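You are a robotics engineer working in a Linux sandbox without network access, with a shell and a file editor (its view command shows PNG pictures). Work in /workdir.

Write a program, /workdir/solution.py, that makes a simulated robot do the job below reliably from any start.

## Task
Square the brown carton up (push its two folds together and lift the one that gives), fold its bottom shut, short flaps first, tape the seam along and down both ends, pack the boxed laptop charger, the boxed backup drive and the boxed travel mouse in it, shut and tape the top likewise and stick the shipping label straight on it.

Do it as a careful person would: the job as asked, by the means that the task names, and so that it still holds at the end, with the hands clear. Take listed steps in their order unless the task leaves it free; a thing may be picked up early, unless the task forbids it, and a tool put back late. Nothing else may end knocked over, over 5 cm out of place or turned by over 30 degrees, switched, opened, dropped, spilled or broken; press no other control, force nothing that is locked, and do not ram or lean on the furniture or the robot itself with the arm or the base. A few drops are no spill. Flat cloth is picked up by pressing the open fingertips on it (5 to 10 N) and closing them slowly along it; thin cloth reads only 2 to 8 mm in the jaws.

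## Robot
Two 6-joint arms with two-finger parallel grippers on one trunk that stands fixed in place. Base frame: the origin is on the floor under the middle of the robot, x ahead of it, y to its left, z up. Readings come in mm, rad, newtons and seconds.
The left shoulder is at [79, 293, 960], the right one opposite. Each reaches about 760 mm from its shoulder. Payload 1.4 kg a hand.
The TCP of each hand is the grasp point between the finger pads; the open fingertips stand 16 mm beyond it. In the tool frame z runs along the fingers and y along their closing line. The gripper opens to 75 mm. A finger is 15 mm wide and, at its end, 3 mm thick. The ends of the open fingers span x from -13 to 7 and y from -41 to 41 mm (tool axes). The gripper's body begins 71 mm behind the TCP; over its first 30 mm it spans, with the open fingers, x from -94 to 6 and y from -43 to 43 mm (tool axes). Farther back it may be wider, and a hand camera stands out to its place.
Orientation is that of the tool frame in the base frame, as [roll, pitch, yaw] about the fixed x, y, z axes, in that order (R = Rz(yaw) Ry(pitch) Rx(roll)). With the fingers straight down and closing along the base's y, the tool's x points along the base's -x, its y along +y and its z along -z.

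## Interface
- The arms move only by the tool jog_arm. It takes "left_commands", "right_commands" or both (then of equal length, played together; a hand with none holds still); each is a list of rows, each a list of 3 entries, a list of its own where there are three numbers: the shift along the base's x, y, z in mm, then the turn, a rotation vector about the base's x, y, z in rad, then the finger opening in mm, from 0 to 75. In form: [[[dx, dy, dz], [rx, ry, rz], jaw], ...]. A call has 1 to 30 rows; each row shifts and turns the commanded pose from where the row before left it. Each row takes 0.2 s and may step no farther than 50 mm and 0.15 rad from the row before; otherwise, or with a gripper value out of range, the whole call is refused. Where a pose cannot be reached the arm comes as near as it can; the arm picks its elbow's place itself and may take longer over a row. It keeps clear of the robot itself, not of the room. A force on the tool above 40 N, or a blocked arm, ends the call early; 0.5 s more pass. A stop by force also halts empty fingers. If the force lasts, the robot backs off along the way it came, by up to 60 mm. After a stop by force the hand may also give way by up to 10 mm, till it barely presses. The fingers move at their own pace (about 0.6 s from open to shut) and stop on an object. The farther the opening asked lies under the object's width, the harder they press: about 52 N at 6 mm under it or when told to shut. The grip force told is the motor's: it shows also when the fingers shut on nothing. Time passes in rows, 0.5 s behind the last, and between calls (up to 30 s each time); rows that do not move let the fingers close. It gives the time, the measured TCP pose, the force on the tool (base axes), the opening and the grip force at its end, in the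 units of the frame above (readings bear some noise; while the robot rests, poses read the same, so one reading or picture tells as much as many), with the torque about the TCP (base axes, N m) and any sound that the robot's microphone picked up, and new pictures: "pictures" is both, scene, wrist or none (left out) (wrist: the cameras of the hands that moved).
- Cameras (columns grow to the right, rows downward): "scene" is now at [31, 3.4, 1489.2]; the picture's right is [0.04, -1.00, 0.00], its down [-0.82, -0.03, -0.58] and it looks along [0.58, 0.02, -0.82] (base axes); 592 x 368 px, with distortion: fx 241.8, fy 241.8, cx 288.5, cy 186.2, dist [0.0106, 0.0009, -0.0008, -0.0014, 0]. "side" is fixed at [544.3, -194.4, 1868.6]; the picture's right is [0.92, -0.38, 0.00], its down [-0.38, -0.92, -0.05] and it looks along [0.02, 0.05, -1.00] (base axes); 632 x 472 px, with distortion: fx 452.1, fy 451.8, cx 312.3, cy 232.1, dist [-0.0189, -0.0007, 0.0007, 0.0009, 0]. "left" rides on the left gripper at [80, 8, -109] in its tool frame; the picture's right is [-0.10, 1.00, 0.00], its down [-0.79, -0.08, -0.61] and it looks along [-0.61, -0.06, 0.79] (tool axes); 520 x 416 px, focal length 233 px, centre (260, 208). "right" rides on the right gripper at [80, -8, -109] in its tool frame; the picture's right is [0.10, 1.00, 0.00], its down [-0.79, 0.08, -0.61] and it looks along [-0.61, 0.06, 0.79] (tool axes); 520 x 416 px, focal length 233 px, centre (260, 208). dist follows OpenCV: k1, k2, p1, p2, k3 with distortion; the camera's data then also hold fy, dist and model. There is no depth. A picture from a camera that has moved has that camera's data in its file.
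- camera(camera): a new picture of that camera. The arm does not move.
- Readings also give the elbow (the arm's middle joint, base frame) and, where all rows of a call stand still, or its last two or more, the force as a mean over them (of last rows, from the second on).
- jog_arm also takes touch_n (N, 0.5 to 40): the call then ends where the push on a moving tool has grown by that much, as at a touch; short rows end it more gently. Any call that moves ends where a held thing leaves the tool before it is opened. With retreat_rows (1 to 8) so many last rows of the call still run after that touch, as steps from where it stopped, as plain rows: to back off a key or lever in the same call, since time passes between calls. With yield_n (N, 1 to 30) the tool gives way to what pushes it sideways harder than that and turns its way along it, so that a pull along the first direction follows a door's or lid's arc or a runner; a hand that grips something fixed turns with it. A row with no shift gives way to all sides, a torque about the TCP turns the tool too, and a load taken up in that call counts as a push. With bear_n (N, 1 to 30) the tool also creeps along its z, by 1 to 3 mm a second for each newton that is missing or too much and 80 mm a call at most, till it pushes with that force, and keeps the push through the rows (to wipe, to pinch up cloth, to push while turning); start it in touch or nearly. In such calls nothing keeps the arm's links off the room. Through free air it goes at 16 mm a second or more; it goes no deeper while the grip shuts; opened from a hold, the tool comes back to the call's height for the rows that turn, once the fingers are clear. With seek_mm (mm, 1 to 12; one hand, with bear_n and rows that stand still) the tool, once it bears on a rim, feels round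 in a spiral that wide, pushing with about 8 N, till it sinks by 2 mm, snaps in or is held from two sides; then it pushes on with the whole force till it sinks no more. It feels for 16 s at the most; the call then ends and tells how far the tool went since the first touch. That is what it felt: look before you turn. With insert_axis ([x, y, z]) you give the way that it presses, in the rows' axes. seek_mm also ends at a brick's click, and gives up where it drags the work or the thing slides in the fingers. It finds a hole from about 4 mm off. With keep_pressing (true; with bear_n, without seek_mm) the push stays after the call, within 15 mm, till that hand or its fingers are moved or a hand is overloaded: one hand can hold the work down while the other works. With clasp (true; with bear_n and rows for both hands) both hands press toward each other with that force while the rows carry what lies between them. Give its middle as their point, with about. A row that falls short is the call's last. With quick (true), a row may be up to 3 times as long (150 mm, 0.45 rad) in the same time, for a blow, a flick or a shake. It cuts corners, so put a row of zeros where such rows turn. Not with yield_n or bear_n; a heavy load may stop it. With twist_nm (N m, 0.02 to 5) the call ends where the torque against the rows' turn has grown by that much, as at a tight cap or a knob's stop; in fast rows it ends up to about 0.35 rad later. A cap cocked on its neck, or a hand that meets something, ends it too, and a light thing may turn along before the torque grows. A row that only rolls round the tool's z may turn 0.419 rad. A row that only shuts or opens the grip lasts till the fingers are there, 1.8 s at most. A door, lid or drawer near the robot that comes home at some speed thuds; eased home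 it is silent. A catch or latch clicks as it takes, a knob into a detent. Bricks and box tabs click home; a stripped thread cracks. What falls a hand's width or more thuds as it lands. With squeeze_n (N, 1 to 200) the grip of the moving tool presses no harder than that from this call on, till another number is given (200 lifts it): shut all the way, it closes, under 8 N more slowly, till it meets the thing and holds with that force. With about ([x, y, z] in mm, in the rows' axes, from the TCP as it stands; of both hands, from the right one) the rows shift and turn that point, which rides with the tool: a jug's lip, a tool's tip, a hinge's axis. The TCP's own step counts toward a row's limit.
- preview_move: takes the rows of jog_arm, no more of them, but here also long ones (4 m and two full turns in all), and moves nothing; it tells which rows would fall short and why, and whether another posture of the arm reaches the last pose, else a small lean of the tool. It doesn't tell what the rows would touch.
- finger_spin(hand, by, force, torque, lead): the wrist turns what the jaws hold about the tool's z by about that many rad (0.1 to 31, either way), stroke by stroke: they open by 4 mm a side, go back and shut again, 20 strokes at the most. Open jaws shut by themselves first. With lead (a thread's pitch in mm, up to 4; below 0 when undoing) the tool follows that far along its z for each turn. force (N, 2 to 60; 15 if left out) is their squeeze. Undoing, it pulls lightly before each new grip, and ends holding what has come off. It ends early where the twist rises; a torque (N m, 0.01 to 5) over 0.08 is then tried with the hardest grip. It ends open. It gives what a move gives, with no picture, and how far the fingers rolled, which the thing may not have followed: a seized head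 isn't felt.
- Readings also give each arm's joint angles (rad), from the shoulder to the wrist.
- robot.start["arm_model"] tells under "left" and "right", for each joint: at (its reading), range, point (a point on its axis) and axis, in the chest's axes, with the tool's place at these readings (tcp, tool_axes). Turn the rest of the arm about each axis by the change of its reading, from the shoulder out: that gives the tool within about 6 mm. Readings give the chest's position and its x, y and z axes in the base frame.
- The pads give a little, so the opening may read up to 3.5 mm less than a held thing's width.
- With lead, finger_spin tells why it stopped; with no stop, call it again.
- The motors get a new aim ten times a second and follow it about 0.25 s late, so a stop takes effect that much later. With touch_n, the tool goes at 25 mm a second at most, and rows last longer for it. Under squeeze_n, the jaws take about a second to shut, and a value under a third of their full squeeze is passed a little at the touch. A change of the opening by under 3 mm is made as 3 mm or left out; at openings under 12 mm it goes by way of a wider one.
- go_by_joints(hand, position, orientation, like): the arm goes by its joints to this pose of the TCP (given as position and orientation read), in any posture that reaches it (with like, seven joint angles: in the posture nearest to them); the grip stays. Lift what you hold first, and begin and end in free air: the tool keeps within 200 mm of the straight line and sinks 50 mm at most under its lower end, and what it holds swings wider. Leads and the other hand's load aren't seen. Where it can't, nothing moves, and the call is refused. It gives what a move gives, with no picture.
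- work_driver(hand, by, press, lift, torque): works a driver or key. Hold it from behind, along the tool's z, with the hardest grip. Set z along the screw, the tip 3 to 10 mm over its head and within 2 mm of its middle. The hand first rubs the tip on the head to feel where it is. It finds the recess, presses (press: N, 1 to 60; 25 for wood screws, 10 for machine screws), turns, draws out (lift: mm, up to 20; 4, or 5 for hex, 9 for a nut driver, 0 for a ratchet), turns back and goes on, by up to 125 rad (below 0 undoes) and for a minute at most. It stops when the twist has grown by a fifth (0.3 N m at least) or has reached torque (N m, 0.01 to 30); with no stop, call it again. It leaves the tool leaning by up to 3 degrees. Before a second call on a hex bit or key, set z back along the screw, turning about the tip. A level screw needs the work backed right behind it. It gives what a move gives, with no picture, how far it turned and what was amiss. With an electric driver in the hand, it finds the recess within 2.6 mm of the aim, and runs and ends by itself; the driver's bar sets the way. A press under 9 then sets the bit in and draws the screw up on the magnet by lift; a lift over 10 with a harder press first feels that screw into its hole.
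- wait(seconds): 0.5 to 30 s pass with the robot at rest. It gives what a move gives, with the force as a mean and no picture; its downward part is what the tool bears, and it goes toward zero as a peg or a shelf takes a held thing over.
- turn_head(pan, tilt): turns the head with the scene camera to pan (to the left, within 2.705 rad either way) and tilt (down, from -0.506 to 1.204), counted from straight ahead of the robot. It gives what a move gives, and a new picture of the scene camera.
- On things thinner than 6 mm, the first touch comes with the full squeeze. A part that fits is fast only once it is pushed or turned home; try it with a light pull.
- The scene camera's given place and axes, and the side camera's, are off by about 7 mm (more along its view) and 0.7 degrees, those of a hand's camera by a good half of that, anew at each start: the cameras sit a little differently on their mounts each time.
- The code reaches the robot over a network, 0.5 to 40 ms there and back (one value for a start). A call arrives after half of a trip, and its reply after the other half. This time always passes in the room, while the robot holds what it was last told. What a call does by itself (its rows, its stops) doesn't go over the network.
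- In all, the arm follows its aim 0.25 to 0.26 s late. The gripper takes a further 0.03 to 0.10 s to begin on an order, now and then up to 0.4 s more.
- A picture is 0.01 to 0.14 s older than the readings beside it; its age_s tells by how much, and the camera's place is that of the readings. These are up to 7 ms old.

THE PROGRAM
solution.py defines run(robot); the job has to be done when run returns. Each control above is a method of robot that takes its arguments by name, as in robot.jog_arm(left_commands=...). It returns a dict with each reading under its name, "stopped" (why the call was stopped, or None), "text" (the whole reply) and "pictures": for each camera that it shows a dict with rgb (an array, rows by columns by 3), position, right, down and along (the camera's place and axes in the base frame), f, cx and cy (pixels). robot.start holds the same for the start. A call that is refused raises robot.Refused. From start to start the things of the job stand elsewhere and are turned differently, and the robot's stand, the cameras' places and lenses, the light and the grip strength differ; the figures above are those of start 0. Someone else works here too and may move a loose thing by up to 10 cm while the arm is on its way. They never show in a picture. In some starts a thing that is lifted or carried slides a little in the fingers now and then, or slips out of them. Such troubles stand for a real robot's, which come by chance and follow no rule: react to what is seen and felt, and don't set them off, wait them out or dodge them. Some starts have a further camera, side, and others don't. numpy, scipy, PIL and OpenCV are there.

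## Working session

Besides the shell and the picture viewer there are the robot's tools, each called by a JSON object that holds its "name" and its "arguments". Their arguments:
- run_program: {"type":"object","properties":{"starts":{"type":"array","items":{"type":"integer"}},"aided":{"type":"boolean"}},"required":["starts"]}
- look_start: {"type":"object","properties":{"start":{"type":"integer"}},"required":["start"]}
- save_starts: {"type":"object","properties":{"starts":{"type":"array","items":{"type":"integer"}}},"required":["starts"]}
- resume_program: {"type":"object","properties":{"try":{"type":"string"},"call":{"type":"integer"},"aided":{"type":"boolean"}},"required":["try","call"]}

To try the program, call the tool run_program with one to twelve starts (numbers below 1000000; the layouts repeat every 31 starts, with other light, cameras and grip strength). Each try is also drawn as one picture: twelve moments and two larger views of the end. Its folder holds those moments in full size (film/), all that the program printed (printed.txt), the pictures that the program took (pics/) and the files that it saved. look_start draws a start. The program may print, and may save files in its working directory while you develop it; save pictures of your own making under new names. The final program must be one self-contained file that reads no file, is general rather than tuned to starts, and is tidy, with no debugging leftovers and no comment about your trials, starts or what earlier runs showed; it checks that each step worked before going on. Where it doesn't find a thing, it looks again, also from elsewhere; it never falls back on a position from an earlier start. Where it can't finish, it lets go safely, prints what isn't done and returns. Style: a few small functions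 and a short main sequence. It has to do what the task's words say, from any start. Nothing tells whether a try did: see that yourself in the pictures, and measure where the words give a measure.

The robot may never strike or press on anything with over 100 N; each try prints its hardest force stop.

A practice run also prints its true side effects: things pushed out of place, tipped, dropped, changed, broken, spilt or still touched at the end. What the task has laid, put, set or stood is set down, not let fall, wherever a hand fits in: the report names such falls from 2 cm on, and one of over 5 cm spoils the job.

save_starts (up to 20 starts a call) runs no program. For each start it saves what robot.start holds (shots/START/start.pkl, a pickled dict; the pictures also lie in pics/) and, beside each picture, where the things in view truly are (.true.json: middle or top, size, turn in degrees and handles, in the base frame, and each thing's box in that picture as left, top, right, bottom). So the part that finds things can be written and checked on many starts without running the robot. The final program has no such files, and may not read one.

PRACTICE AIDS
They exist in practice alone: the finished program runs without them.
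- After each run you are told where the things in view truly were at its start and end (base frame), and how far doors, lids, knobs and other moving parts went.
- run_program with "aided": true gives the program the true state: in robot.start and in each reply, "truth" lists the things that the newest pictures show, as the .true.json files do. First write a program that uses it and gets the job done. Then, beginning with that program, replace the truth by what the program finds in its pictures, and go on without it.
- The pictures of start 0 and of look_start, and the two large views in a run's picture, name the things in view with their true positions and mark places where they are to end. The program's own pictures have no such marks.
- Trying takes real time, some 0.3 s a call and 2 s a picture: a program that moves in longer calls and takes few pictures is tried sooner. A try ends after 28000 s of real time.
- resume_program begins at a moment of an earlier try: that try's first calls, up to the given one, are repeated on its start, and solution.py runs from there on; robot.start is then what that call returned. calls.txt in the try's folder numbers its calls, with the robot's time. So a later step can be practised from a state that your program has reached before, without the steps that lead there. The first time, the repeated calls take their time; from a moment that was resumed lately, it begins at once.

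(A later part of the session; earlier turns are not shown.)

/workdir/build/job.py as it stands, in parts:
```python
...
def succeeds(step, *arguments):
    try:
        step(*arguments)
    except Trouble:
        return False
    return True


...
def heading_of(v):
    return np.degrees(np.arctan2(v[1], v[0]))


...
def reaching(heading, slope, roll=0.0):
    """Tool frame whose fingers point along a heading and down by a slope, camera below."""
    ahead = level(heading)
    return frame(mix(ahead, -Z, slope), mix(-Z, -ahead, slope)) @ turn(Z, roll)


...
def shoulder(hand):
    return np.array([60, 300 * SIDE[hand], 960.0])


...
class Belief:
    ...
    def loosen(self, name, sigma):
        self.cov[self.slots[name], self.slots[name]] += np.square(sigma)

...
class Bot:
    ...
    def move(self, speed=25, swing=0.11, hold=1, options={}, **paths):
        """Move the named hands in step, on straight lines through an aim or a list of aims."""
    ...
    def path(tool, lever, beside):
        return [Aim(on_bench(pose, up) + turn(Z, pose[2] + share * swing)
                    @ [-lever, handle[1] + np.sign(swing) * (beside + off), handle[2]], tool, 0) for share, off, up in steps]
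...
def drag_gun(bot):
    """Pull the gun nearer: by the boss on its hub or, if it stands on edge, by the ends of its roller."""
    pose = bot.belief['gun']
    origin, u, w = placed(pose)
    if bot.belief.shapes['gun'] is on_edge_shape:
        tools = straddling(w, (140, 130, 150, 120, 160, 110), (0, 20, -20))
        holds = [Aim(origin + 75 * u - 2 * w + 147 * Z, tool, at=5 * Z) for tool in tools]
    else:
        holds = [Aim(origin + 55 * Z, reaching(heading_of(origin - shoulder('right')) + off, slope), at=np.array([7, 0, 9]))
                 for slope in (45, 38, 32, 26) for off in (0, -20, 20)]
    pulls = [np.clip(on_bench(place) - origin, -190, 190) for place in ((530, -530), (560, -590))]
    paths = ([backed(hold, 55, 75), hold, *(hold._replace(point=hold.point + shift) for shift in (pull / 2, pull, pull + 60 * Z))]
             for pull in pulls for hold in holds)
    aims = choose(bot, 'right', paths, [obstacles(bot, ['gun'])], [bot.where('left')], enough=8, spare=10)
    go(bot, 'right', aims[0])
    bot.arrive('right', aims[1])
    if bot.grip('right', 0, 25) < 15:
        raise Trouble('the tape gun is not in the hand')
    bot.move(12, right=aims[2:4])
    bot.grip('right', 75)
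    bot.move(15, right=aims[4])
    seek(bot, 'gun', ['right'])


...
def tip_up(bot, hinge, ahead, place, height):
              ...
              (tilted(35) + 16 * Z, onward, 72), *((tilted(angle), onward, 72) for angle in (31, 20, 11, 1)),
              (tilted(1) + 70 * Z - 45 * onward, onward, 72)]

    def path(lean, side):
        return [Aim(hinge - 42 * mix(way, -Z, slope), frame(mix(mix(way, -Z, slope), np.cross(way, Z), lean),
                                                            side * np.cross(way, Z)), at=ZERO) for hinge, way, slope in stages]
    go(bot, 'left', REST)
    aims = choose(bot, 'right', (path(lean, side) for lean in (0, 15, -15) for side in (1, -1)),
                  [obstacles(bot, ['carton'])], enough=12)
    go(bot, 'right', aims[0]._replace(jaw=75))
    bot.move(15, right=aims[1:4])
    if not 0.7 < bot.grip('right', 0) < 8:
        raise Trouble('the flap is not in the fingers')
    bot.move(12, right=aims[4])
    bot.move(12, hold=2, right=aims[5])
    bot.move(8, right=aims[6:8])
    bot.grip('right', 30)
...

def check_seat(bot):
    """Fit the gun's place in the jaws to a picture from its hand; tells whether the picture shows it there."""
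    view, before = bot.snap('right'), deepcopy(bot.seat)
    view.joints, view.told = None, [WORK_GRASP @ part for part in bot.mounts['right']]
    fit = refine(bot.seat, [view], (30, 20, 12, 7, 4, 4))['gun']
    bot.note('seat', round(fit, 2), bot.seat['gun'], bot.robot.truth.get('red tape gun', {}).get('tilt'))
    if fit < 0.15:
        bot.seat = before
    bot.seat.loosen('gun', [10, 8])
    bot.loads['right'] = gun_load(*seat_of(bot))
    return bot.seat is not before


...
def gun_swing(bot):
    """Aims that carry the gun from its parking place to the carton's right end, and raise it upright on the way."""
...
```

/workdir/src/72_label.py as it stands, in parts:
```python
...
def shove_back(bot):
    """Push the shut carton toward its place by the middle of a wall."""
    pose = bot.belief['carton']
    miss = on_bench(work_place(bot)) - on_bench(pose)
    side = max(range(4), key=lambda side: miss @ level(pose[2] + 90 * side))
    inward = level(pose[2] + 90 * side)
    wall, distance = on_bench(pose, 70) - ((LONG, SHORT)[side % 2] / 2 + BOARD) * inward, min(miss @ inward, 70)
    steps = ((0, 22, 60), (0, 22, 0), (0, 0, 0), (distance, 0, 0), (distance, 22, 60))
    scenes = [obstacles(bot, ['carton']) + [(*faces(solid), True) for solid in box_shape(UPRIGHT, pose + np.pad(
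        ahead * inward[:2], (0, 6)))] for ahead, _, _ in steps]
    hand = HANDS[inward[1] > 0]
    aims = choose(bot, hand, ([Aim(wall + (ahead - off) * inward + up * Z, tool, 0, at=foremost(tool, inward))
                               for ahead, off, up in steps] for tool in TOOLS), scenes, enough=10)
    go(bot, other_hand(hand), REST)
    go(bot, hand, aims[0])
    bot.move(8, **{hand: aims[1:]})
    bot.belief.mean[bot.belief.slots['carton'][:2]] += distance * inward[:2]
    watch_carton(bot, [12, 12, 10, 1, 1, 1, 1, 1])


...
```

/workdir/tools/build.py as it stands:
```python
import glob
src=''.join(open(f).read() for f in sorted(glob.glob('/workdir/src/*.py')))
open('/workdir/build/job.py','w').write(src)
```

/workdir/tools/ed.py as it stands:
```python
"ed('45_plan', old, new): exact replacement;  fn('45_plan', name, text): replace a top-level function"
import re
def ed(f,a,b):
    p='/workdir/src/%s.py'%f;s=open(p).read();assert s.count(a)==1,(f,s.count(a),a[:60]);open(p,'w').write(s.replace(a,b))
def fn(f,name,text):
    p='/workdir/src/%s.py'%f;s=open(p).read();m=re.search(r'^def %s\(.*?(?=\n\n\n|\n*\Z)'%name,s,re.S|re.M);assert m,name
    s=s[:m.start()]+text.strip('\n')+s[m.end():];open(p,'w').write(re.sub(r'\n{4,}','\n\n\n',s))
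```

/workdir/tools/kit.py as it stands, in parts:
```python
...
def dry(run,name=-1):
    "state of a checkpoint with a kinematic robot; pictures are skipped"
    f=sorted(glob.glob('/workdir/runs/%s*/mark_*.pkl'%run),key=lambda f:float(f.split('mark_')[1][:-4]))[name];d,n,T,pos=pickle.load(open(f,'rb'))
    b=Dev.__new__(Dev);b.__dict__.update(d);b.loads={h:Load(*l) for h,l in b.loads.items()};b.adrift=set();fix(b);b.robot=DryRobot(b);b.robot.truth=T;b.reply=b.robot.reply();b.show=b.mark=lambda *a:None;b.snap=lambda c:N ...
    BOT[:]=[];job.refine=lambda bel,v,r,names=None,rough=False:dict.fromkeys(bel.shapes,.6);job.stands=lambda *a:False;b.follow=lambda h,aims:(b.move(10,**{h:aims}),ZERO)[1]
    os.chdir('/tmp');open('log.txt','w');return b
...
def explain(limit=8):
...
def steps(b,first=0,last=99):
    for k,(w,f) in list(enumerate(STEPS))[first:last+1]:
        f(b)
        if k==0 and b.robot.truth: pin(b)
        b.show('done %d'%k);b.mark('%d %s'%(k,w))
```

```bash
cd /workdir; sed -i "s/hand = HANDS\[inward\[1\] > 0\]/hand = 'right' if inward[1] > 0 else 'left'/" src/72_label.py; python3 tools/build.py; cat > /tmp/d1.py <<'EOF'
import sys; sys.path.insert(0,'/workdir/tools')
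from kit import *
explain(12)
for p in ([527,-54,133],[500,-80,120],[470,-70,140]):
    b=dry('155_start76',-3); b.belief.mean[b.belief.slots['carton'][:3]]=p
    job.head_sees=lambda bot,c,p: False
    try:
        job.shove_back(b); print(b.belief['carton'], succeeds(job.label_grasp,b,0))
    except Trouble as e: print(e)
EOF
python3 /tmp/d1.py
```

```text
   shove_back left (-40, 60, -90) ['1:2 [-21   4   3]~w-12', '2:-0 [  3   9 -12]~w-2t', '3:-0 [  3   9 -12]~w-2t']
   look_at left (-69, 55, 0) []
   look_at right (50, 55, 0) []
   label_grasp left (-86, 20, -105) ['0:-8 [ -4  33 -81]~w-11t', '2:-1 [ -4  33 -93]~w-5t', '3:4 room[ 41  44 123 -56 129 116]', '4:3 room[ 43  31 123 -43 131 116]', '6:12 [-60  58 -88]~w-4t', '7:-4 [-60  58 -88]~w-5t', '8:11 [-84  33 -81]~w-5t']
[ 475.8 -101.7  133.     0.1   83.1   82.7   90.8   89.8] True
   shove_back left (-80, 30, -30) ['0:11 room[ 20  67  38  34  41 -11]', '1:8 [  3  13 -27]~w-12', '2:6 [  3 -13 -27]~w-2t', '3:6 [  3 -13 -27]~w-2t']
   look_at left (-73, 55, 0) []
   look_at right (51, 55, 0) []
   label_grasp left (-99, 20, -105) ['0:-9 [ -4  33 -81]~w-11t', '2:10 [ -4  33 -93]~w-5t', '3:4 room[ 41  44 123 -56 129 116]', '4:3 room[ 43  31 123 -43 131 116]', '6:12 [-60  58 -88]~w-4t', '7:-4 [-60  58 -88]~w-5t', '8:11 [-84  33 -81]~w-5t']
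[ 439.4 -115.   120.     0.1   83.1   82.7   90.8   89.8] True
   shove_back left (-60, 60, -90) []
   look_at left (-74, 55, 0) []
   look_at right (51, 55, 0) []
   label_grasp left (-79, 20, -105) ['0:7 room[ 38  50 120 -60 126 114]', '1:10 [  86    0 -124]~w-10t', '2:11 room[ 33  54 116 -62 122 112]', '3:4 room[ 41  44 123 -56 129 116]', '4:3 room[ 43  31 123 -43 131 116]', '6:12 [-60  58 -88]~w-4t', '7:-4 [-60  58 -88]~w-5t', '8:11 [-84  33 -81]~w-5t']
[ 425.  -123.6  140.     0.1   83.1   82.7   90.8   89.8] True
```

{"name": "resume_program", "arguments": {"try": "155_start76", "call": 810, "aided": true}}

```text
start 76: the program ran to its end; ended at 1539 s after 141 calls; force stops 0; side effects: none; picture: runs/162_start76/film.png
truly, at the start (base frame, mm): brown carton middle [484.0, -190.0, 742.0], turned -74.0 degrees; boxed laptop charger middle [393.0, 28.0, 757.0], turned 89.0 degrees; brown carton inside top [446.0, -200.0, 818.0], turned -74.0 degrees; boxed backup drive middle [477.0, 105.0, 752.0], turned -92.0 degrees; boxed travel mouse middle [433.0, 233.0, 758.0], turned -145.0 degrees; shipping label middle [626.0, 91.0, 815.0], turned -52.0 degrees; brown carton left bottom flap middle [399.0, -182.0, 748.0], turned to 0.0 degrees (shut 90.0, open 0.0); brown carton front bottom flap middle [404.0, -212.0, 742.0], turned to 0.0 degrees (shut 90.0, open 0.0); brown carton left wall middle [476.0, -161.0, 748.0], turned to 2.0 degrees (shut 90.0, open 0.0); brown carton back bottom flap middle [444.0, -357.0, 751.0], turned to 0.0 degrees (shut 90.0, open 0.0); brown carton left top flap middle [553.0, -139.0, 748.0], turned to 0.0 degrees (shut 90.0, open 0.0); brown carton front top flap middle [565.0, -167.0, 742.0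], turned to 0.0 degrees (shut 90.0, open 0.0); brown carton back wall middle [525.0, -334.0, 751.0], turned to 178.0 degrees (shut 90.0, open 0.0); brown carton back top flap middle [606.0, -311.0, 751.0], turned to 0.0 degrees (shut 90.0, open 0.0); label feeder middle [647.0, 107.0, 777.0], turned -52.0 degrees
truly, at the end (base frame, mm): brown carton middle [497.0, -84.0, 787.0], turned -32.0 degrees; shipping label middle [446.0, -158.0, 835.0], turned -122.0 degrees
truly, parts that move: brown carton left bottom flap turns from 90 (shut) to 0 (open) degrees: 0 at the start, 0 to 0 on the way, 0 at the end; brown carton front bottom flap turns from 90 (shut) to 0 (open) degrees: 0 at the start, 0 to 0 on the way, 0 at the end; brown carton left wall turns from 90 (shut) to 0 (open) degrees: 2 at the start, 2 to 89.9 on the way, 89.9 at the end; brown carton back bottom flap turns from 90 (shut) to 0 (open) degrees: 0 at the start, 0 to 90 on the way, 90 at the end; brown carton left top flap turns from 90 (shut) to 0 (open) degrees: 0 at the start, 0 to 89.9 on the way, 89.8 at the end; brown carton front top flap turns from 90 (shut) to 0 (open) degrees: 0 at the start, 0 to 90.3 on the way, 90.1 at the end; brown carton back wall turns from 90 (shut) to 0 (open) degrees: 178 at the start, 90.1 to 178 on the way, 90.1 at the end; brown carton back top flap turns from 90 (shut) to 0 (open) degrees: 0 at the start, 0 to 90.2 on the way, 90.1 at the end
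```

```bash
cd /workdir; grep -vE "^(dab|go:)" runs/162_start76/log.txt | sed -E 's/ +/ /g' | cut -c1-170 | tail -n +8 | head -50
```

```text
 # ease left -9 (0, 16, -102)
 # ease left -1 (-40, 60, -90)
shove_bac:2449 1335 l [552 -29 866] e [ 2 4 -4] [0 0 1] F [ 0 0 -1] g0 
 # ease left 25 (-69, 55, 0)
 # ease right 25 (50, 55, 0)
 # fit watch_carton carton 0.69 [ 490.4 -104.4 141.5 0.4 82. 81.1 90.5 88.9] ERR along 0.8 across -2.7 yaw 0.4
 # ease left -9 (0, 16, -102)
 # ease left 10 (-60, 60, -120)
shove_bac:2449 1366 l [513 -76 867] e [ 3 4 -3] [0 0 1] F [ 0 0 -1] g0 
 # ease left 25 (-75, 55, 0)
 # ease right 25 (45, 55, 0)
 # fit watch_carton carton 0.71 [ 454.2 -152.2 148.6 -0.1 81.2 81.3 90.2 88.3] ERR along 1.2 across -3.0 yaw 0.8
 # ease left -4 (0, 16, -102)
 # ease left 25 (-46, 55, 0)
 # confirm feeder 0.74 [624.4 88.2 -52. ] [625. 90. -54.]
 # fit confirm feeder 0.49 [625.3 87.7 -51.7] 
 # ease left -4 (1, 16, -102)
 # fit glance feeder 0.20 [624. 87.6 -51.7] 
arrive:717 1402 l [578 57 818] e [-1 5 3] [0 0 0] F [-2 1 1] g30 
arrive:720 1403 l [580 52 820] e [0 3 7] [0 0 0] F [0 1 1] g30 
 > at label [497 -84 787] yaw -32.0 tilt 90 btf=90.2 ftf=90.2 ltf=89.9 lw=89.9 rtf=89.9 
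take_labe:2387 1405 l [582 53 826] e [ 2 4 13] [-1 -2 1] F [-3 2 3] g0 
take_labe:2388 1406 l [565 38 822] e [0 2 3] [ 0 0 -1] F [ 1 -1 -1] g0 
take_labe:2389 1411 l [507 -1 927] e [-1 2 2] [ 0 0 -1] F [ 0 0 -1] g0 !!1
 # sees white 0.0
 # fit glance carton 0.53 [ 454.9 -151.7 148.3 -0.2 80.2 80.4 91.1 88.7] ERR along 0.8 across -2.3 yaw 0.5
 # ease right 20 (60, 80, -60)
stick_lab:2412 1418 l [ 495 -191 847] e [1 6 3] [0 1 1] F [0 0 2] g0 
arrive:717 1420 l [ 494 -193 840] e [0 4 4] [0 1 0] F [0 0 1] g0 
arrive:720 1420 l [ 491 -196 834] e [-3 4 1] [0 1 0] F [0 0 2] g0 
stick_lab:2416 1428 r [ 477 -191 840] e [-1 -4 4] [ 0 0 -1] F [0 0 1] g0 
stick_lab:2417 1430 r [ 473 -190 834] e [-5 -3 -3] [0 1 0] F [0 0 8] g0 
 > pinned [497 -84 787] yaw -32.0 tilt 90 btf=90.2 ftf=90.2 ltf=89.9 lw=89.9 rtf=89.9 
stick_lab:2419 1431 l [ 492 -196 836] e [-1 4 3] [0 1 0] F [-1 1 1] g12 
stick_lab:2420 1434 l [ 435 -157 891] e [0 3 5] [ 0 -1 0] F [ 0 0 -1] g12 
 > laid [497 -84 787] yaw -32.0 tilt 90 btf=90.2 ftf=90.2 ltf=89.9 lw=89.9 rtf=89.9 
stick_lab:2423 1442 r [ 476 -189 877] e [-1 -2 -4] [0 0 0] F [-1 0 -1] g0 
 # ease right 25 (58, 80, 0)
withdraw:1715 1499 r [ 442 -136 857] e [-2 -3 -4] [0 0 0] F [ 0 -1 -1] g54 
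withdraw:1716 1500 r [ 437 -143 927] e [-1 -2 -4] [0 0 0] F [ 1 0 -1] g54 
 # sees white 0.9962516
 > done 11 [497 -84 787] yaw -32.0 tilt 90 
MARK 11 stick the label on call 931 t 1506.8
 # ease right 10 (33, 70, 0)
 # ease right 10 (33, 70, 0)
 # confirm gun 0.66 [ 425.8 -606.8 32.9] [ 430. -605. 30.]
 # fit confirm gun 0.64 [ 425.8 -606.5 32. ] 
grip_gun:1242 1516 r [ 346 -688 813] e [-4 -3 4] [0 0 0] F [0 0 1] g60 
grip_gun:1243 1518 r [ 347 -689 773] e [-3 -4 4] [0 0 0] F [-1 1 0] g60 
grip_gun:1244 1520 r [ 347 -689 771] e [-3 -4 2] [0 0 0] F [-2 2 1] g22 
```

```bash
cd /workdir; cat > /tmp/e4.py <<'EOF'
import sys; sys.path.insert(0,'tools')
from ed import *
ed('60_gun',"""        holds = [Aim(origin + 55 * Z, reaching(heading_of(origin - shoulder('right')) + off, slope), at=np.array([7, 0, 9]))
                 for slope in (45, 38, 32, 26) for off in (0, -20, 20)]
""","""        holds = [Aim(origin + 55 * Z, reaching(heading_of(origin - shoulder('right')) + off, slope), at=np.array([7, 0, depth]))
                 for slope, depth in ((45, 9), (38, 9), (32, 9), (26, 9), (22, 13), (20, 18)) for off in (0, -20, 20)]
""")
ed('60_gun',"enough=8, spare=10)","enough=12)")
ed('66_tape',"""    if fit < 0.15:
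        bot.seat = before
    bot.seat.loosen('gun', [10, 8])
""","""    if fit < 0.15:
        bot.seat = before
    bot.seat.loosen('gun', slack)
""")
ed('66_tape','''def check_seat(bot):
    """Fit the gun's place in the jaws to a picture from its hand; tells whether the picture shows it there."""''','''def check_seat(bot, slack):
    """Fit the gun's place in the jaws to a picture from its hand; tells whether the picture shows it there.

    slack is how far it may slide and pivot till the next look.
    """''')
ed('66_tape',"""    check_seat(bot)
    bot.move(right=gun_swing(bot))
    if not check_seat(bot) or""","""    check_seat(bot, [10, 8])
    bot.move(right=gun_swing(bot))
    if not check_seat(bot, [4, 3]) or""")
ed('66_tape',"""    check_seat(bot)
    roller.shift""","""    check_seat(bot, 0)
    roller.shift""")
EOF
python3 /tmp/e4.py; tools/sol <<'EOF'
steps(b)
EOF
```

```text
(no output)
```

{"name": "run_program", "arguments": {"starts": [68,70,75,77,78,79,80,81,83,85], "aided": true}}

```text
start 68: the program ran to its end; ended at 760 s after 419 calls; force stops 0; side effects: none; picture: runs/163_start68/film.png
truly, at the start (base frame, mm): boxed laptop charger middle [406.0, 197.0, 757.0], turned 102.0 degrees; brown carton inside top [462.0, -101.0, 818.0], turned -79.0 degrees; boxed backup drive middle [515.0, 175.0, 752.0], turned 75.0 degrees; boxed travel mouse middle [494.0, 335.0, 758.0], turned -86.0 degrees; shipping label middle [627.0, 175.0, 815.0], turned -99.0 degrees; brown carton left bottom flap middle [416.0, -79.0, 748.0], turned to 0.0 degrees (shut 90.0, open 0.0); brown carton front bottom flap middle [418.0, -110.0, 742.0], turned to 0.0 degrees (shut 90.0, open 0.0); brown carton left wall middle [494.0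, -63.0, 748.0], turned to 2.0 degrees (shut 90.0, open 0.0); brown carton back bottom flap middle [448.0, -257.0, 751.0], turned to 0.0 degrees (shut 90.0, open 0.0); brown carton left top flap middle [573.0, -48.0, 748.0], turned to 0.0 degrees (shut 90.0, open 0.0); brown carton back wall middle [530.0, -240.0, 751.0], turned to 178.0 degrees (shut 90.0, open 0.0); label feeder middle [653.0, 172.0, 777.0], turned -99.0 degrees; brown carton front top flap middle [583.0, -76.0, 742.0], turned to 0.0 degrees (shut 90.0, open 0.0)
truly, at the end (base frame, mm): brown carton middle [434.0, -221.0, 861.0], turned -35.0 degrees; boxed laptop charger middle [406.0, 197.0, 757.0], turned 102.0 degrees; brown carton inside top [478.0, -158.0, 901.0], turned -35.0 degrees; boxed backup drive middle [515.0, 175.0, 752.0], turned 75.0 degrees; boxed travel mouse middle [494.0, 335.0, 758.0], turned -86.0 degrees; shipping label middle [627.0, 175.0, 815.0], turned -99.0 degrees; brown carton left bottom flap middle [423.0, -121.0, 904.0], turned to 88.6 degrees (shut 90.0, open 0.0); brown carton front bottom flap middle [451.0, -196.0, 930.0], turned to 52.5 degrees (shut 90.0, open 0.0); brown carton back bottom flap middle [509.0, -123.0, 930.0], turned to 52.6 degrees (shut 90.0, open 0.0); brown carton left wall middle [393.0, -98.0, 861.0], turned to 87.9 degrees (shut 90.0, open 0.0); brown carton back wall middle [526.0, -98.0, 861.0], turned to 92.1 degrees (shut 90.0, open 0.0); brown carton right bottom flap middle [537.0, -198.0, 904.0], turned to 88.6 degrees (shut 90.0, open 0.0); brown carton left top flap middle [393.0, -98.0, 782.0], turned to 0.1 degrees (shut 90.0, open 0.0); brown carton right wall middle [567.0, -221.0, 861.0], turned to 87.9 degrees (shut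 90.0, open 0.0); brown carton front top flap middle [434.0, -220.0, 778.0], turned to 1.4 degrees (shut 90.0, open 0.0); brown carton back top flap middle [526.0, -98.0, 778.0], turned to -0.3 degrees (shut 90.0, open 0.0)
truly, parts that move: brown carton left bottom flap turns from 90 (shut) to 0 (open) degrees: 0 at the start, 0 to 90 on the way, 88.6 at the end; brown carton front bottom flap turns from 90 (shut) to 0 (open) degrees: 0 at the start, -7.4 to 90.3 on the way, 52.5 at the end; brown carton left wall turns from 90 (shut) to 0 (open) degrees: 2 at the start, 2 to 135 on the way, 87.9 at the end; brown carton back bottom flap turns from 90 (shut) to 0 (open) degrees: 0 at the start, -24 to 90.3 on the way, 52.6 at the end; brown carton left top flap turns from 90 (shut) to 0 (open) degrees: 0 at the start, 0 to 3.6 on the way, 0.1 at the end; brown carton back wall turns from 90 (shut) to 0 (open) degrees: 178 at the start, 45 to 178 on the way, 92.1 at the end; brown carton front top flap turns from 90 (shut) to 0 (open) degrees: 0 at the start, -1.9 to 3.7 on the way, 1.4 at the end; brown carton back top flap turns from 90 (shut) to 0 (open) degrees: 0 at the start, -0.4 to 3.2 on the way, -0.3 at the end

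start 70: the program ran to its end; ended at 1513 s after 944 calls; force stops 0; side effects: none; picture: runs/163_start70/film.png
truly, at the start (base frame, mm): boxed laptop charger middle [416.0, 116.0, 757.0], turned -70.0 degrees; brown carton inside top [428.0, -145.0, 818.0], turned -101.0 degrees; boxed backup drive middle [539.0, 38.0, 752.0], turned 152.0 degrees; boxed travel mouse middle [456.0, 250.0, 758.0], turned -77.0 degrees; shipping label middle [672.0, 68.0, 815.0], turned -84.0 degrees; brown carton back bottom flap middle [355.0, -283.0, 751.0], turned to 0.0 degrees (shut 90.0, open 0.0); brown carton front bottom flap middle [385.0, -136.0, 742.0], turned to 0.0 degrees (shut 90.0, open 0.0); brown carton left bottom flap middle [395.0, -107.0, 748.0], turned to 0.0 degrees (shut 90.0, open 0.0); brown carton back wall middle [437.0, -300.0, 751.0], turned to 178.0 degrees (shut 90.0, open 0.0); brown carton left wall middle [473.0, -123.0, 748.0], turned to 2.0 degrees (shut 90.0, open 0.0); brown carton back top flap middle [520.0, -316.0, 751.0], turned to 0.0 degrees (shut 90.0, open 0.0); brown carton front top flap middle [549.0, -169.0, 742.0], turned to 0.0 degrees (shut 90.0, open 0.0); brown carton left top flap middle [551.0, -139.0, 748.0], turned to 0.0 degrees (shut 90.0, open 0.0); label feeder middle [698.0, 71.0, 777.0], turned -84.0 degrees
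truly, at the end (base frame, mm): brown carton middle [525.0, -115.0, 787.0], turned -48.0 degrees; boxed laptop charger middle [443.0, -192.0, 764.0], turned -47.0 degrees; shipping label middle [454.0, -177.0, 835.0], turned -137.0 degrees
truly, parts that move: brown carton back bottom flap turns from 90 (shut) to 0 (open) degrees: 0 at the start, -24.2 to 90.3 on the way, 90 at the end; brown carton front bottom flap turns from 90 (shut) to 0 (open) degrees: 0 at the start, -7.5 to 90.3 on the way, 90 at the end; brown carton left bottom flap turns from 90 (shut) to 0 (open) degrees: 0 at the start, 0 to 92.4 on the way, 89.7 at the end; brown carton back wall turns from 90 (shut) to 0 (open) degrees: 178 at the start, 45 to 178 on the way, 90.1 at the end; brown carton left wall turns from 90 (shut) to 0 (open) degrees: 2 at the start, 2 to 135 on the way, 89.9 at the end; brown carton back top flap turns from 90 (shut) to 0 (open) degrees: 0 at the start, -7.3 to 90.3 on the way, 90.2 at the end; brown carton front top flap turns from 90 (shut) to 0 (open) degrees: 0 at the start, -26.7 to 90.3 on the way, 90.1 at the end; brown carton left top flap turns from 90 (shut) to 0 (open) degrees: 0 at the start, -0.2 to 90.7 on the way, 89.9 at the end

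start 75: the program ran to its end; ended at 684 s after 411 calls; force stops 0; side effects: none; picture: runs/163_start75/film.png
truly, at the start (base frame, mm): boxed laptop charger middle [324.0, 47.0, 757.0], turned -87.0 degrees; brown carton inside top [420.0, -121.0, 818.0], turned -131.0 degrees; boxed backup drive middle [408.0, 85.0, 752.0], turned -102.0 degrees; boxed travel mouse middle [334.0, 256.0, 758.0], turned -113.0 degrees; shipping label middle [535.0, 115.0, 815.0], turned -72.0 degrees; brown carton back bottom flap middle [288.0, -204.0, 751.0], turned to 0.0 degrees (shut 90.0, open 0.0); brown carton front bottom flap middle [387.0, -92.0, 742.0], turned to 0.0 degrees (shut 90.0, open 0.0); brown carton right bottom flap middle [271.0, -230.0, 744.0], turned to -0.0 degrees (shut 90.0, open 0.0); brown carton left bottom flap middle [410.0, -72.0, 748.0], turned to 0.0 degrees (shut 90.0, open 0.0); brown carton back wall middle [351.0, -260.0, 751.0], turned to 178.0 degrees (shut 90.0, open 0.0); brown carton left wall middle [470.0, -125.0, 748.0], turned to 2.0 degrees (shut 90.0, open 0.0); brown carton back top flap middle [414.0, -315.0, 751.0], turned to 0.0 degrees (shut 90.0, open 0.0); label feeder middle [560.0, 123.0, 777.0], turned -72.0 degrees; brown carton front top flap middle [513.0, -203.0, 742.0], turned to 0.0 degrees (shut 90.0, open 0.0); brown carton left top flap middle [530.0, -177.0, 748.0], turned to 0.0 degrees (shut 90.0, open 0.0)
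truly, at the end (base frame, mm): brown carton middle [407.0, -225.0, 861.0], turned -49.0 degrees; boxed laptop charger middle [324.0, 47.0, 757.0], turned -87.0 degrees; brown carton inside top [465.0, -175.0, 901.0], turned -49.0 degrees; boxed backup drive middle [413.0, 173.0, 752.0], turned -102.0 degrees; boxed travel mouse middle [334.0, 256.0, 758.0], turned -113.0 degrees; shipping label middle [535.0, 115.0, 815.0], turned -72.0 degrees; brown carton left bottom flap middle [420.0, -123.0, 903.0], turned to 90.0 degrees (shut 90.0, open 0.0); brown carton front bottom flap middle [436.0, -200.0, 907.0], turned to 90.3 degrees (shut 90.0, open 0.0); brown carton left wall middle [395.0, -94.0, 861.0], turned to 89.9 degrees (shut 90.0, open 0.0); brown carton back bottom flap middle [494.0, -150.0, 907.0], turned to 90.3 degrees (shut 90.0, open 0.0); brown carton right bottom flap middle [510.0, -227.0, 903.0], turned to 90.0 degrees (shut 90.0, open 0.0); brown carton back wall middle [523.0, -125.0, 861.0], turned to 90.1 degrees (shut 90.0, open 0.0); brown carton right wall middle [535.0, -256.0, 861.0], turned to 89.9 degrees (shut 90.0, open 0.0); brown carton left top flap middle [395.0, -94.0, 782.0], turned to 0.3 degrees (shut 90.0, open 0.0); brown carton front top flap middle [407.0, -225.0, 778.0], turned to 0.5 degrees (shut 90.0, open 0.0); brown carton right top flap middle [535.0, -256.0, 782.0], turned to 0.0 degrees (shut 90.0, open 0.0)
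truly, parts that move: brown carton back bottom flap turns from 90 (shut) to 0 (open) degrees: 0 at the start, -23.8 to 90.3 on the way, 90.3 at the end; brown carton front bottom flap turns from 90 (shut) to 0 (open) degrees: 0 at the start, -8.2 to 90.3 on the way, 90.3 at the end; brown carton right bottom flap turns from 90 (shut) to 0 (open) degrees: -0 at the start, -0.1 to 94.8 on the way, 90 at the end; brown carton left bottom flap turns from 90 (shut) to 0 (open) degrees: 0 at the start, -0.8 to 90 on the way, 90 at the end; brown carton back wall turns from 90 (shut) to 0 (open) degrees: 178 at the start, 45 to 178 on the way, 90.1 at the end; brown carton left wall turns from 90 (shut) to 0 (open) degrees: 2 at the start, 2 to 135 on the way, 89.9 at the end; brown carton back top flap turns from 90 (shut) to 0 (open) degrees: 0 at the start, -0.1 to 1.7 on the way, 0.4 at the end; brown carton front top flap turns from 90 (shut) to 0 (open) degrees: 0 at the start, -3 to 2.2 on the way, 0.5 at the end

start 77: the program ran to its end; ended at 951 s after 565 calls; force stops 0; side effects: ct drive was dropped, not set down; picture: runs/163_start77/film.png
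truly, at the start (base frame, mm): brown carton middle [453.0, -184.0, 742.0], turned -91.0 degrees; boxed laptop charger middle [398.0, 52.0, 757.0], turned 169.0 degrees; brown carton inside top [414.0, -183.0, 818.0], turned -91.0 degrees; boxed backup drive middle [531.0, 102.0, 752.0], turned -108.0 degrees; boxed travel mouse middle [486.0, 245.0, 758.0], turned 10.0 degrees; shipping label middle [672.0, 63.0, 815.0], turned -91.0 degrees; brown carton front bottom flap middle [369.0, -182.0, 742.0], turned to 0.0 degrees (shut 90.0, open 0.0); brown carton left bottom flap middle [374.0, -152.0, 748.0], turned to 0.0 degrees (shut 90.0, open 0.0); brown carton back bottom flap middle [367.0, -332.0, 751.0], turned to 0.0 degrees (shut 90.0, open 0.0); brown carton left wall middle [454.0, -154.0, 748.0], turned to 2.0 degrees (shut 90.0, open 0.0); brown carton back wall middle [451.0, -334.0, 751.0], turned to 178.0 degrees (shut 90.0, open 0.0); brown carton left top flap middle [534.0, -155.0, 748.0], turned to 0.0 degrees (shut 90.0, open 0.0); brown carton front top flap middle [537.0, -185.0, 742.0], turned to 0.0 degrees (shut 90.0, open 0.0); brown carton back top flap middle [535.0, -335.0, 751.0], turned to 0.0 degrees (shut 90.0, open 0.0); label feeder middle [698.0, 63.0, 777.0], turned -91.0 degrees
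truly, at the end (base frame, mm): brown carton middle [507.0, -112.0, 787.0], turned -47.0 degrees; boxed laptop charger middle [430.0, -194.0, 764.0], turned -48.0 degrees; brown carton inside top [451.0, -164.0, 748.0], turned -47.0 degrees; boxed backup drive middle [390.0, 397.0, 766.0], turned -67.0 degrees; boxed travel mouse middle [486.0, 245.0, 758.0], turned 10.0 degrees; shipping label middle [672.0, 63.0, 815.0], turned -91.0 degrees
truly, parts that move: brown carton front bottom flap turns from 90 (shut) to 0 (open) degrees: 0 at the start, -7.1 to 90.3 on the way, 90.2 at the end; brown carton left bottom flap turns from 90 (shut) to 0 (open) degrees: 0 at the start, 0 to 91.1 on the way, 89.8 at the end; brown carton back bottom flap turns from 90 (shut) to 0 (open) degrees: 0 at the start, -25.1 to 90.3 on the way, 90.2 at the end; brown carton left wall turns from 90 (shut) to 0 (open) degrees: 2 at the start, 2 to 135 on the way, 89.9 at the end; brown carton back wall turns from 90 (shut) to 0 (open) degrees: 178 at the start, 45 to 178 on the way, 90.1 at the end; brown carton left top flap turns from 90 (shut) to 0 (open) degrees: 0 at the start, 0 to 3.5 on the way, 1.1 at the end; brown carton front top flap turns from 90 (shut) to 0 (open) degrees: 0 at the start, -25.7 to 1.5 on the way, -7.4 at the end; brown carton back top flap turns from 90 (shut) to 0 (open) degrees: 0 at the start, 0 to 5.6 on the way, 1 at the end

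start 78: the program ran to its end; ended at 1502 s after 929 calls; force stops 0; side effects: none; picture: runs/163_start78/film.png
truly, at the start (base frame, mm): brown carton middle [500.0, -165.0, 742.0], turned -90.0 degrees; boxed laptop charger middle [402.0, 156.0, 757.0], turned 21.0 degrees; brown carton inside top [460.0, -165.0, 818.0], turned -90.0 degrees; boxed backup drive middle [477.0, 59.0, 752.0], turned 171.0 degrees; boxed travel mouse middle [457.0, 268.0, 758.0], turned 39.0 degrees; shipping label middle [664.0, 70.0, 815.0], turned -90.0 degrees; brown carton front bottom flap middle [416.0, -165.0, 742.0], turned to 0.0 degrees (shut 90.0, open 0.0); brown carton left bottom flap middle [420.0, -135.0, 748.0], turned to 0.0 degrees (shut 90.0, open 0.0); brown carton back bottom flap middle [416.0, -315.0, 751.0], turned to 0.0 degrees (shut 90.0, open 0.0); brown carton left wall middle [500.0, -135.0, 748.0], turned to 2.0 degrees (shut 90.0, open 0.0); brown carton back wall middle [500.0, -315.0, 751.0], turned to 178.0 degrees (shut 90.0, open 0.0); brown carton left top flap middle [580.0, -135.0, 748.0], turned to 0.0 degrees (shut 90.0, open 0.0); brown carton front top flap middle [584.0, -165.0, 742.0], turned to 0.0 degrees (shut 90.0, open 0.0); brown carton back top flap middle [584.0, -315.0, 751.0], turned to 0.0 degrees (shut 90.0, open 0.0); label feeder middle [690.0, 70.0, 777.0], turned -90.0 degrees; red tape gun middle [529.0, -550.0, 769.0], turned 0.0 degrees
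truly, at the end (base frame, mm): brown carton middle [515.0, -114.0, 787.0], turned -48.0 degrees; boxed laptop charger middle [432.0, -191.0, 764.0], turned 131.0 degrees; shipping label middle [444.0, -177.0, 835.0], turned -137.0 degrees
truly, parts that move: brown carton front bottom flap turns from 90 (shut) to 0 (open) degrees: 0 at the start, -7.5 to 90.3 on the way, 90 at the end; brown carton left bottom flap turns from 90 (shut) to 0 (open) degrees: 0 at the start, 0 to 93.6 on the way, 89.7 at the end; brown carton back bottom flap turns from 90 (shut) to 0 (open) degrees: 0 at the start, -24.8 to 90.3 on the way, 90 at the end; brown carton left wall turns from 90 (shut) to 0 (open) degrees: 2 at the start, 2 to 135 on the way, 89.9 at the end; brown carton back wall turns from 90 (shut) to 0 (open) degrees: 178 at the start, 45 to 178 on the way, 90.1 at the end; brown carton left top flap turns from 90 (shut) to 0 (open) degrees: 0 at the start, 0 to 92.9 on the way, 89.9 at the end; brown carton front top flap turns from 90 (shut) to 0 (open) degrees: 0 at the start, -25.8 to 90.3 on the way, 90.2 at the end; brown carton back top flap turns from 90 (shut) to 0 (open) degrees: 0 at the start, -7.5 to 90.3 on the way, 90.2 at the end

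start 79: the program ran to its end; ended at 1476 s after 919 calls; force stops 0; side effects: none; picture: runs/163_start79/film.png
truly, at the start (base frame, mm): brown carton middle [498.0, -186.0, 742.0], turned -72.0 degrees; boxed laptop charger middle [420.0, 90.0, 757.0], turned -90.0 degrees; brown carton inside top [460.0, -198.0, 818.0], turned -72.0 degrees; boxed backup drive middle [534.0, 77.0, 752.0], turned -148.0 degrees; boxed travel mouse middle [430.0, 212.0, 758.0], turned -159.0 degrees; shipping label middle [651.0, 66.0, 815.0], turned -92.0 degrees; brown carton left bottom flap middle [412.0, -182.0, 748.0], turned to 0.0 degrees (shut 90.0, open 0.0); brown carton front bottom flap middle [418.0, -212.0, 742.0], turned to 0.0 degrees (shut 90.0, open 0.0); brown carton left wall middle [488.0, -157.0, 748.0], turned to 2.0 degrees (shut 90.0, open 0.0); brown carton back bottom flap middle [465.0, -354.0, 751.0], turned to 0.0 degrees (shut 90.0, open 0.0); brown carton left top flap middle [564.0, -132.0, 748.0], turned to 0.0 degrees (shut 90.0, open 0.0); brown carton front top flap middle [577.0, -159.0, 742.0], turned to 0.0 degrees (shut 90.0, open 0.0); brown carton back wall middle [545.0, -328.0, 751.0], turned to 178.0 degrees (shut 90.0, open 0.0); label feeder middle [676.0, 65.0, 777.0], turned -92.0 degrees; brown carton back top flap middle [624.0, -302.0, 751.0], turned to 0.0 degrees (shut 90.0, open 0.0)
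truly, at the end (base frame, mm): brown carton middle [528.0, -125.0, 787.0], turned -48.0 degrees; shipping label middle [449.0, -182.0, 835.0], turned -139.0 degrees
truly, parts that move: brown carton left bottom flap turns from 90 (shut) to 0 (open) degrees: 0 at the start, -0.1 to 90 on the way, 89.7 at the end; brown carton front bottom flap turns from 90 (shut) to 0 (open) degrees: 0 at the start, -5.9 to 90.3 on the way, 90 at the end; brown carton left wall turns from 90 (shut) to 0 (open) degrees: 2 at the start, 2 to 135 on the way, 89.9 at the end; brown carton back bottom flap turns from 90 (shut) to 0 (open) degrees: 0 at the start, -25 to 90.3 on the way, 90 at the end; brown carton left top flap turns from 90 (shut) to 0 (open) degrees: 0 at the start, 0 to 90.5 on the way, 89.8 at the end; brown carton front top flap turns from 90 (shut) to 0 (open) degrees: 0 at the start, -27.2 to 90.3 on the way, 90.1 at the end; brown carton back wall turns from 90 (shut) to 0 (open) degrees: 178 at the start, 45 to 178 on the way, 90.1 at the end; brown carton back top flap turns from 90 (shut) to 0 (open) degrees: 0 at the start, -8.1 to 90.3 on the way, 90.2 at the end

start 80: the program ran to its end; ended at 1552 s after 962 calls; force stops 0; side effects: none; picture: runs/163_start80/film.png
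truly, at the start (base frame, mm): brown carton middle [431.0, -255.0, 742.0], turned -8.0 degrees; boxed laptop charger middle [363.0, 95.0, 757.0], turned 88.0 degrees; brown carton inside top [425.0, -294.0, 818.0], turned -8.0 degrees; boxed backup drive middle [453.0, 115.0, 752.0], turned -113.0 degrees; boxed travel mouse middle [447.0, 262.0, 758.0], turned 77.0 degrees; shipping label middle [582.0, 101.0, 815.0], turned -124.0 degrees; brown carton left top flap middle [412.0, -172.0, 748.0], turned to 0.0 degrees (shut 90.0, open 0.0); brown carton left wall middle [401.0, -251.0, 748.0], turned to 2.0 degrees (shut 90.0, open 0.0); brown carton front top flap middle [442.0, -172.0, 742.0], turned to 0.0 degrees (shut 90.0, open 0.0); brown carton left bottom flap middle [390.0, -330.0, 748.0], turned to 0.0 degrees (shut 90.0, open 0.0); brown carton front bottom flap middle [419.0, -338.0, 742.0], turned to 0.0 degrees (shut 90.0, open 0.0); brown carton back top flap middle [591.0, -193.0, 751.0], turned to 0.0 degrees (shut 90.0, open 0.0); brown carton back wall middle [579.0, -276.0, 751.0], turned to 178.0 degrees (shut 90.0, open 0.0); label feeder middle [604.0, 87.0, 777.0], turned -124.0 degrees; brown carton back bottom flap middle [567.0, -359.0, 751.0], turned to 0.0 degrees (shut 90.0, open 0.0)
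truly, at the end (base frame, mm): brown carton middle [516.0, -114.0, 787.0], turned -48.0 degrees; shipping label middle [447.0, -178.0, 835.0], turned -138.0 degrees
truly, parts that move: brown carton left top flap turns from 90 (shut) to 0 (open) degrees: 0 at the start, 0 to 90 on the way, 89.9 at the end; brown carton left wall turns from 90 (shut) to 0 (open) degrees: 2 at the start, 2 to 135 on the way, 89.8 at the end; brown carton front top flap turns from 90 (shut) to 0 (open) degrees: 0 at the start, -26 to 90.3 on the way, 90.2 at the end; brown carton left bottom flap turns from 90 (shut) to 0 (open) degrees: 0 at the start, 0 to 90.2 on the way, 89.7 at the end; brown carton front bottom flap turns from 90 (shut) to 0 (open) degrees: 0 at the start, -6.7 to 90.3 on the way, 90 at the end; brown carton back top flap turns from 90 (shut) to 0 (open) degrees: 0 at the start, -6.9 to 90.3 on the way, 90.2 at the end; brown carton back wall turns from 90 (shut) to 0 (open) degrees: 178 at the start, 45 to 178 on the way, 90.2 at the end; brown carton back bottom flap turns from 90 (shut) to 0 (open) degrees: 0 at the start, -24.5 to 90.3 on the way, 90 at the end

start 81: the program ran to its end; ended at 739 s after 456 calls; force stops 1, the hardest at 40 N; side effects: carton is still touched; carton right is still touched; picture: runs/163_start81/film.png
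truly, at the start (base frame, mm): brown carton middle [423.0, -173.0, 742.0], turned -24.0 degrees; boxed laptop charger middle [358.0, 92.0, 757.0], turned -99.0 degrees; brown carton inside top [407.0, -209.0, 818.0], turned -24.0 degrees; boxed backup drive middle [479.0, 106.0, 752.0], turned 70.0 degrees; boxed travel mouse middle [395.0, 256.0, 758.0], turned -124.0 degrees; shipping label middle [572.0, 68.0, 815.0], turned -91.0 degrees; brown carton left wall middle [396.0, -160.0, 748.0], turned to 2.0 degrees (shut 90.0, open 0.0); brown carton left bottom flap middle [363.0, -233.0, 748.0], turned to 0.0 degrees (shut 90.0, open 0.0); brown carton left top flap middle [429.0, -87.0, 748.0], turned to 0.0 degrees (shut 90.0, open 0.0); brown carton front bottom flap middle [388.0, -249.0, 742.0], turned to 0.0 degrees (shut 90.0, open 0.0); brown carton front top flap middle [458.0, -96.0, 742.0], turned to 0.0 degrees (shut 90.0, open 0.0); label feeder middle [598.0, 68.0, 777.0], turned -91.0 degrees; brown carton back wall middle [559.0, -235.0, 751.0], turned to 178.0 degrees (shut 90.0, open 0.0); brown carton back bottom flap middle [525.0, -311.0, 751.0], turned to 0.0 degrees (shut 90.0, open 0.0); brown carton back top flap middle [594.0, -158.0, 751.0], turned to 0.0 degrees (shut 90.0, open 0.0)
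truly, at the end (base frame, mm): brown carton middle [459.0, -166.0, 912.0], turned -47.0 degrees; boxed laptop charger middle [358.0, 92.0, 757.0], turned -99.0 degrees; brown carton inside top [497.0, -149.0, 837.0], turned -47.0 degrees; boxed backup drive middle [479.0, 106.0, 752.0], turned 70.0 degrees; boxed travel mouse middle [395.0, 256.0, 758.0], turned -124.0 degrees; shipping label middle [572.0, 68.0, 815.0], turned -91.0 degrees; brown carton right wall middle [540.0, -253.0, 856.0], turned to 89.9 degrees (shut 90.0, open 0.0); brown carton right top flap middle [482.0, -307.0, 857.0], turned to -0.1 degrees (shut 90.0, open 0.0); brown carton left wall middle [397.0, -99.0, 817.0], turned to 89.9 degrees (shut 90.0, open 0.0); brown carton right bottom flap middle [545.0, -197.0, 849.0], turned to 89.9 degrees (shut 90.0, open 0.0); brown carton left top flap middle [339.0, -154.0, 817.0], turned to 0.3 degrees (shut 90.0, open 0.0); brown carton left bottom flap middle [453.0, -98.0, 824.0], turned to 89.9 degrees (shut 90.0, open 0.0); brown carton front top flap middle [398.0, -223.0, 912.0], turned to 0.8 degrees (shut 90.0, open 0.0); brown carton front bottom flap middle [497.0, -140.0, 875.0], turned to 90.2 degrees (shut 90.0, open 0.0); brown carton back bottom flap middle [507.0, -150.0, 799.0], turned to 90.3 degrees (shut 90.0, open 0.0); brown carton back wall middle [478.0, -187.0, 761.0], turned to 90.1 degrees (shut 90.0, open 0.0)
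truly, parts that move: brown carton left wall turns from 90 (shut) to 0 (open) degrees: 2 at the start, 2 to 135 on the way, 89.9 at the end; brown carton left bottom flap turns from 90 (shut) to 0 (open) degrees: 0 at the start, 0 to 90 on the way, 89.9 at the end; brown carton left top flap turns from 90 (shut) to 0 (open) degrees: 0 at the start, 0 to 9.1 on the way, 0.3 at the end; brown carton front bottom flap turns from 90 (shut) to 0 (open) degrees: 0 at the start, -7.3 to 90.3 on the way, 90.2 at the end; brown carton front top flap turns from 90 (shut) to 0 (open) degrees: 0 at the start, -1.7 to 3.5 on the way, 0.8 at the end; brown carton back wall turns from 90 (shut) to 0 (open) degrees: 178 at the start, 45 to 178 on the way, 90.1 at the end; brown carton back bottom flap turns from 90 (shut) to 0 (open) degrees: 0 at the start, -24.3 to 90.3 on the way, 90.3 at the end; brown carton back top flap turns from 90 (shut) to 0 (open) degrees: 0 at the start, -5 to 3 on the way, 1.4 at the end

start 83: the program ran to its end; ended at 1665 s after 991 calls; force stops 0; side effects: none; picture: runs/163_start83/film.png
truly, at the start (base frame, mm): brown carton middle [500.0, -165.0, 742.0], turned -90.0 degrees; boxed laptop charger middle [398.0, 80.0, 757.0], turned 154.0 degrees; brown carton inside top [460.0, -165.0, 818.0], turned -90.0 degrees; boxed backup drive middle [543.0, 112.0, 752.0], turned -67.0 degrees; boxed travel mouse middle [430.0, 260.0, 758.0], turned 65.0 degrees; shipping label middle [664.0, 70.0, 815.0], turned -90.0 degrees; brown carton left bottom flap middle [420.0, -135.0, 748.0], turned to 0.0 degrees (shut 90.0, open 0.0); brown carton front bottom flap middle [416.0, -165.0, 742.0], turned to 0.0 degrees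 (shut 90.0, open 0.0); brown carton left wall middle [500.0, -135.0, 748.0], turned to 2.0 degrees (shut 90.0, open 0.0); brown carton back bottom flap middle [416.0, -315.0, 751.0], turned to 0.0 degrees (shut 90.0, open 0.0); brown carton back wall middle [500.0, -315.0, 751.0], turned to 178.0 degrees (shut 90.0, open 0.0); brown carton left top flap middle [580.0, -135.0, 748.0], turned to 0.0 degrees (shut 90.0, open 0.0); brown carton front top flap middle [584.0, -165.0, 742.0], turned to 0.0 degrees (shut 90.0, open 0.0); brown carton back top flap middle [584.0, -315.0, 751.0], turned to 0.0 degrees (shut 90.0, open 0.0)
truly, at the end (base frame, mm): brown carton middle [526.0, -111.0, 787.0], turned -47.0 degrees; boxed laptop charger middle [446.0, -191.0, 764.0], turned -47.0 degrees; shipping label middle [456.0, -173.0, 835.0], turned -136.0 degrees
truly, parts that move: brown carton left bottom flap turns from 90 (shut) to 0 (open) degrees: 0 at the start, -0.1 to 92.1 on the way, 89.7 at the end; brown carton front bottom flap turns from 90 (shut) to 0 (open) degrees: 0 at the start, -7 to 90.3 on the way, 90 at the end; brown carton left wall turns from 90 (shut) to 0 (open) degrees: 2 at the start, 2 to 135 on the way, 89.9 at the end; brown carton back bottom flap turns from 90 (shut) to 0 (open) degrees: 0 at the start, -23.8 to 90.3 on the way, 90 at the end; brown carton back wall turns from 90 (shut) to 0 (open) degrees: 178 at the start, 45 to 178 on the way, 90.1 at the end; brown carton left top flap turns from 90 (shut) to 0 (open) degrees: 0 at the start, 0 to 90 on the way, 89.9 at the end; brown carton front top flap turns from 90 (shut) to 0 (open) degrees: 0 at the start, -25.8 to 90.3 on the way, 90.1 at the end; brown carton back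 top flap turns from 90 (shut) to 0 (open) degrees: 0 at the start, -7.7 to 90.3 on the way, 90.2 at the end

start 85: the program ran to its end; ended at 1671 s after 1039 calls; force stops 0; side effects: none; picture: runs/163_start85/film.png
truly, at the start (base frame, mm): boxed laptop charger middle [407.0, 65.0, 757.0], turned 35.0 degrees; brown carton inside top [494.0, -117.0, 818.0], turned -98.0 degrees; boxed backup drive middle [534.0, 134.0, 752.0], turned -80.0 degrees; boxed travel mouse middle [432.0, 230.0, 758.0], turned 150.0 degrees; shipping label middle [664.0, 70.0, 815.0], turned -90.0 degrees; brown carton back bottom flap middle [430.0, -260.0, 751.0], turned to 0.0 degrees (shut 90.0, open 0.0); brown carton front bottom flap middle [450.0, -111.0, 742.0], turned to 0.0 degrees (shut 90.0, open 0.0); brown carton left bottom flap middle [458.0, -82.0, 748.0], turned to 0.0 degrees (shut 90.0, open 0.0); brown carton back wall middle [513.0, -271.0, 751.0], turned to 178.0 degrees (shut 90.0, open 0.0); brown carton left wall middle [537.0, -93.0, 748.0], turned to 2.0 degrees (shut 90.0, open 0.0); brown carton back top flap middle [596.0, -282.0, 751.0], turned to 0.0 degrees (shut 90.0, open 0.0); brown carton front top flap middle [616.0, -133.0, 742.0], turned to 0.0 degrees (shut 90.0, open 0.0); brown carton left top flap middle [616.0, -103.0, 748.0], turned to 0.0 degrees (shut 90.0, open 0.0); label feeder middle [690.0, 70.0, 777.0], turned -90.0 degrees
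truly, at the end (base frame, mm): brown carton middle [529.0, -114.0, 787.0], turned -51.0 degrees; boxed laptop charger middle [441.0, -189.0, 764.0], turned 129.0 degrees; shipping label middle [452.0, -174.0, 835.0], turned -140.0 degrees
truly, parts that move: brown carton back bottom flap turns from 90 (shut) to 0 (open) degrees: 0 at the start, -23.8 to 90.3 on the way, 90 at the end; brown carton front bottom flap turns from 90 (shut) to 0 (open) degrees: 0 at the start, -6.9 to 90.3 on the way, 90 at the end; brown carton left bottom flap turns from 90 (shut) to 0 (open) degrees: 0 at the start, 0 to 90 on the way, 89.7 at the end; brown carton back wall turns from 90 (shut) to 0 (open) degrees: 178 at the start, 45 to 178 on the way, 90.2 at the end; brown carton left wall turns from 90 (shut) to 0 (open) degrees: 2 at the start, 2 to 135 on the way, 89.8 at the end; brown carton back top flap turns from 90 (shut) to 0 (open) degrees: 0 at the start, -8.6 to 90.3 on the way, 90.1 at the end; brown carton front top flap turns from 90 (shut) to 0 (open) degrees: 0 at the start, -24.3 to 90 on the way, 89.9 at the end; brown carton left top flap turns from 90 (shut) to 0 (open) degrees: 0 at the start, 0 to 90 on the way, 89.7 at the end
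```

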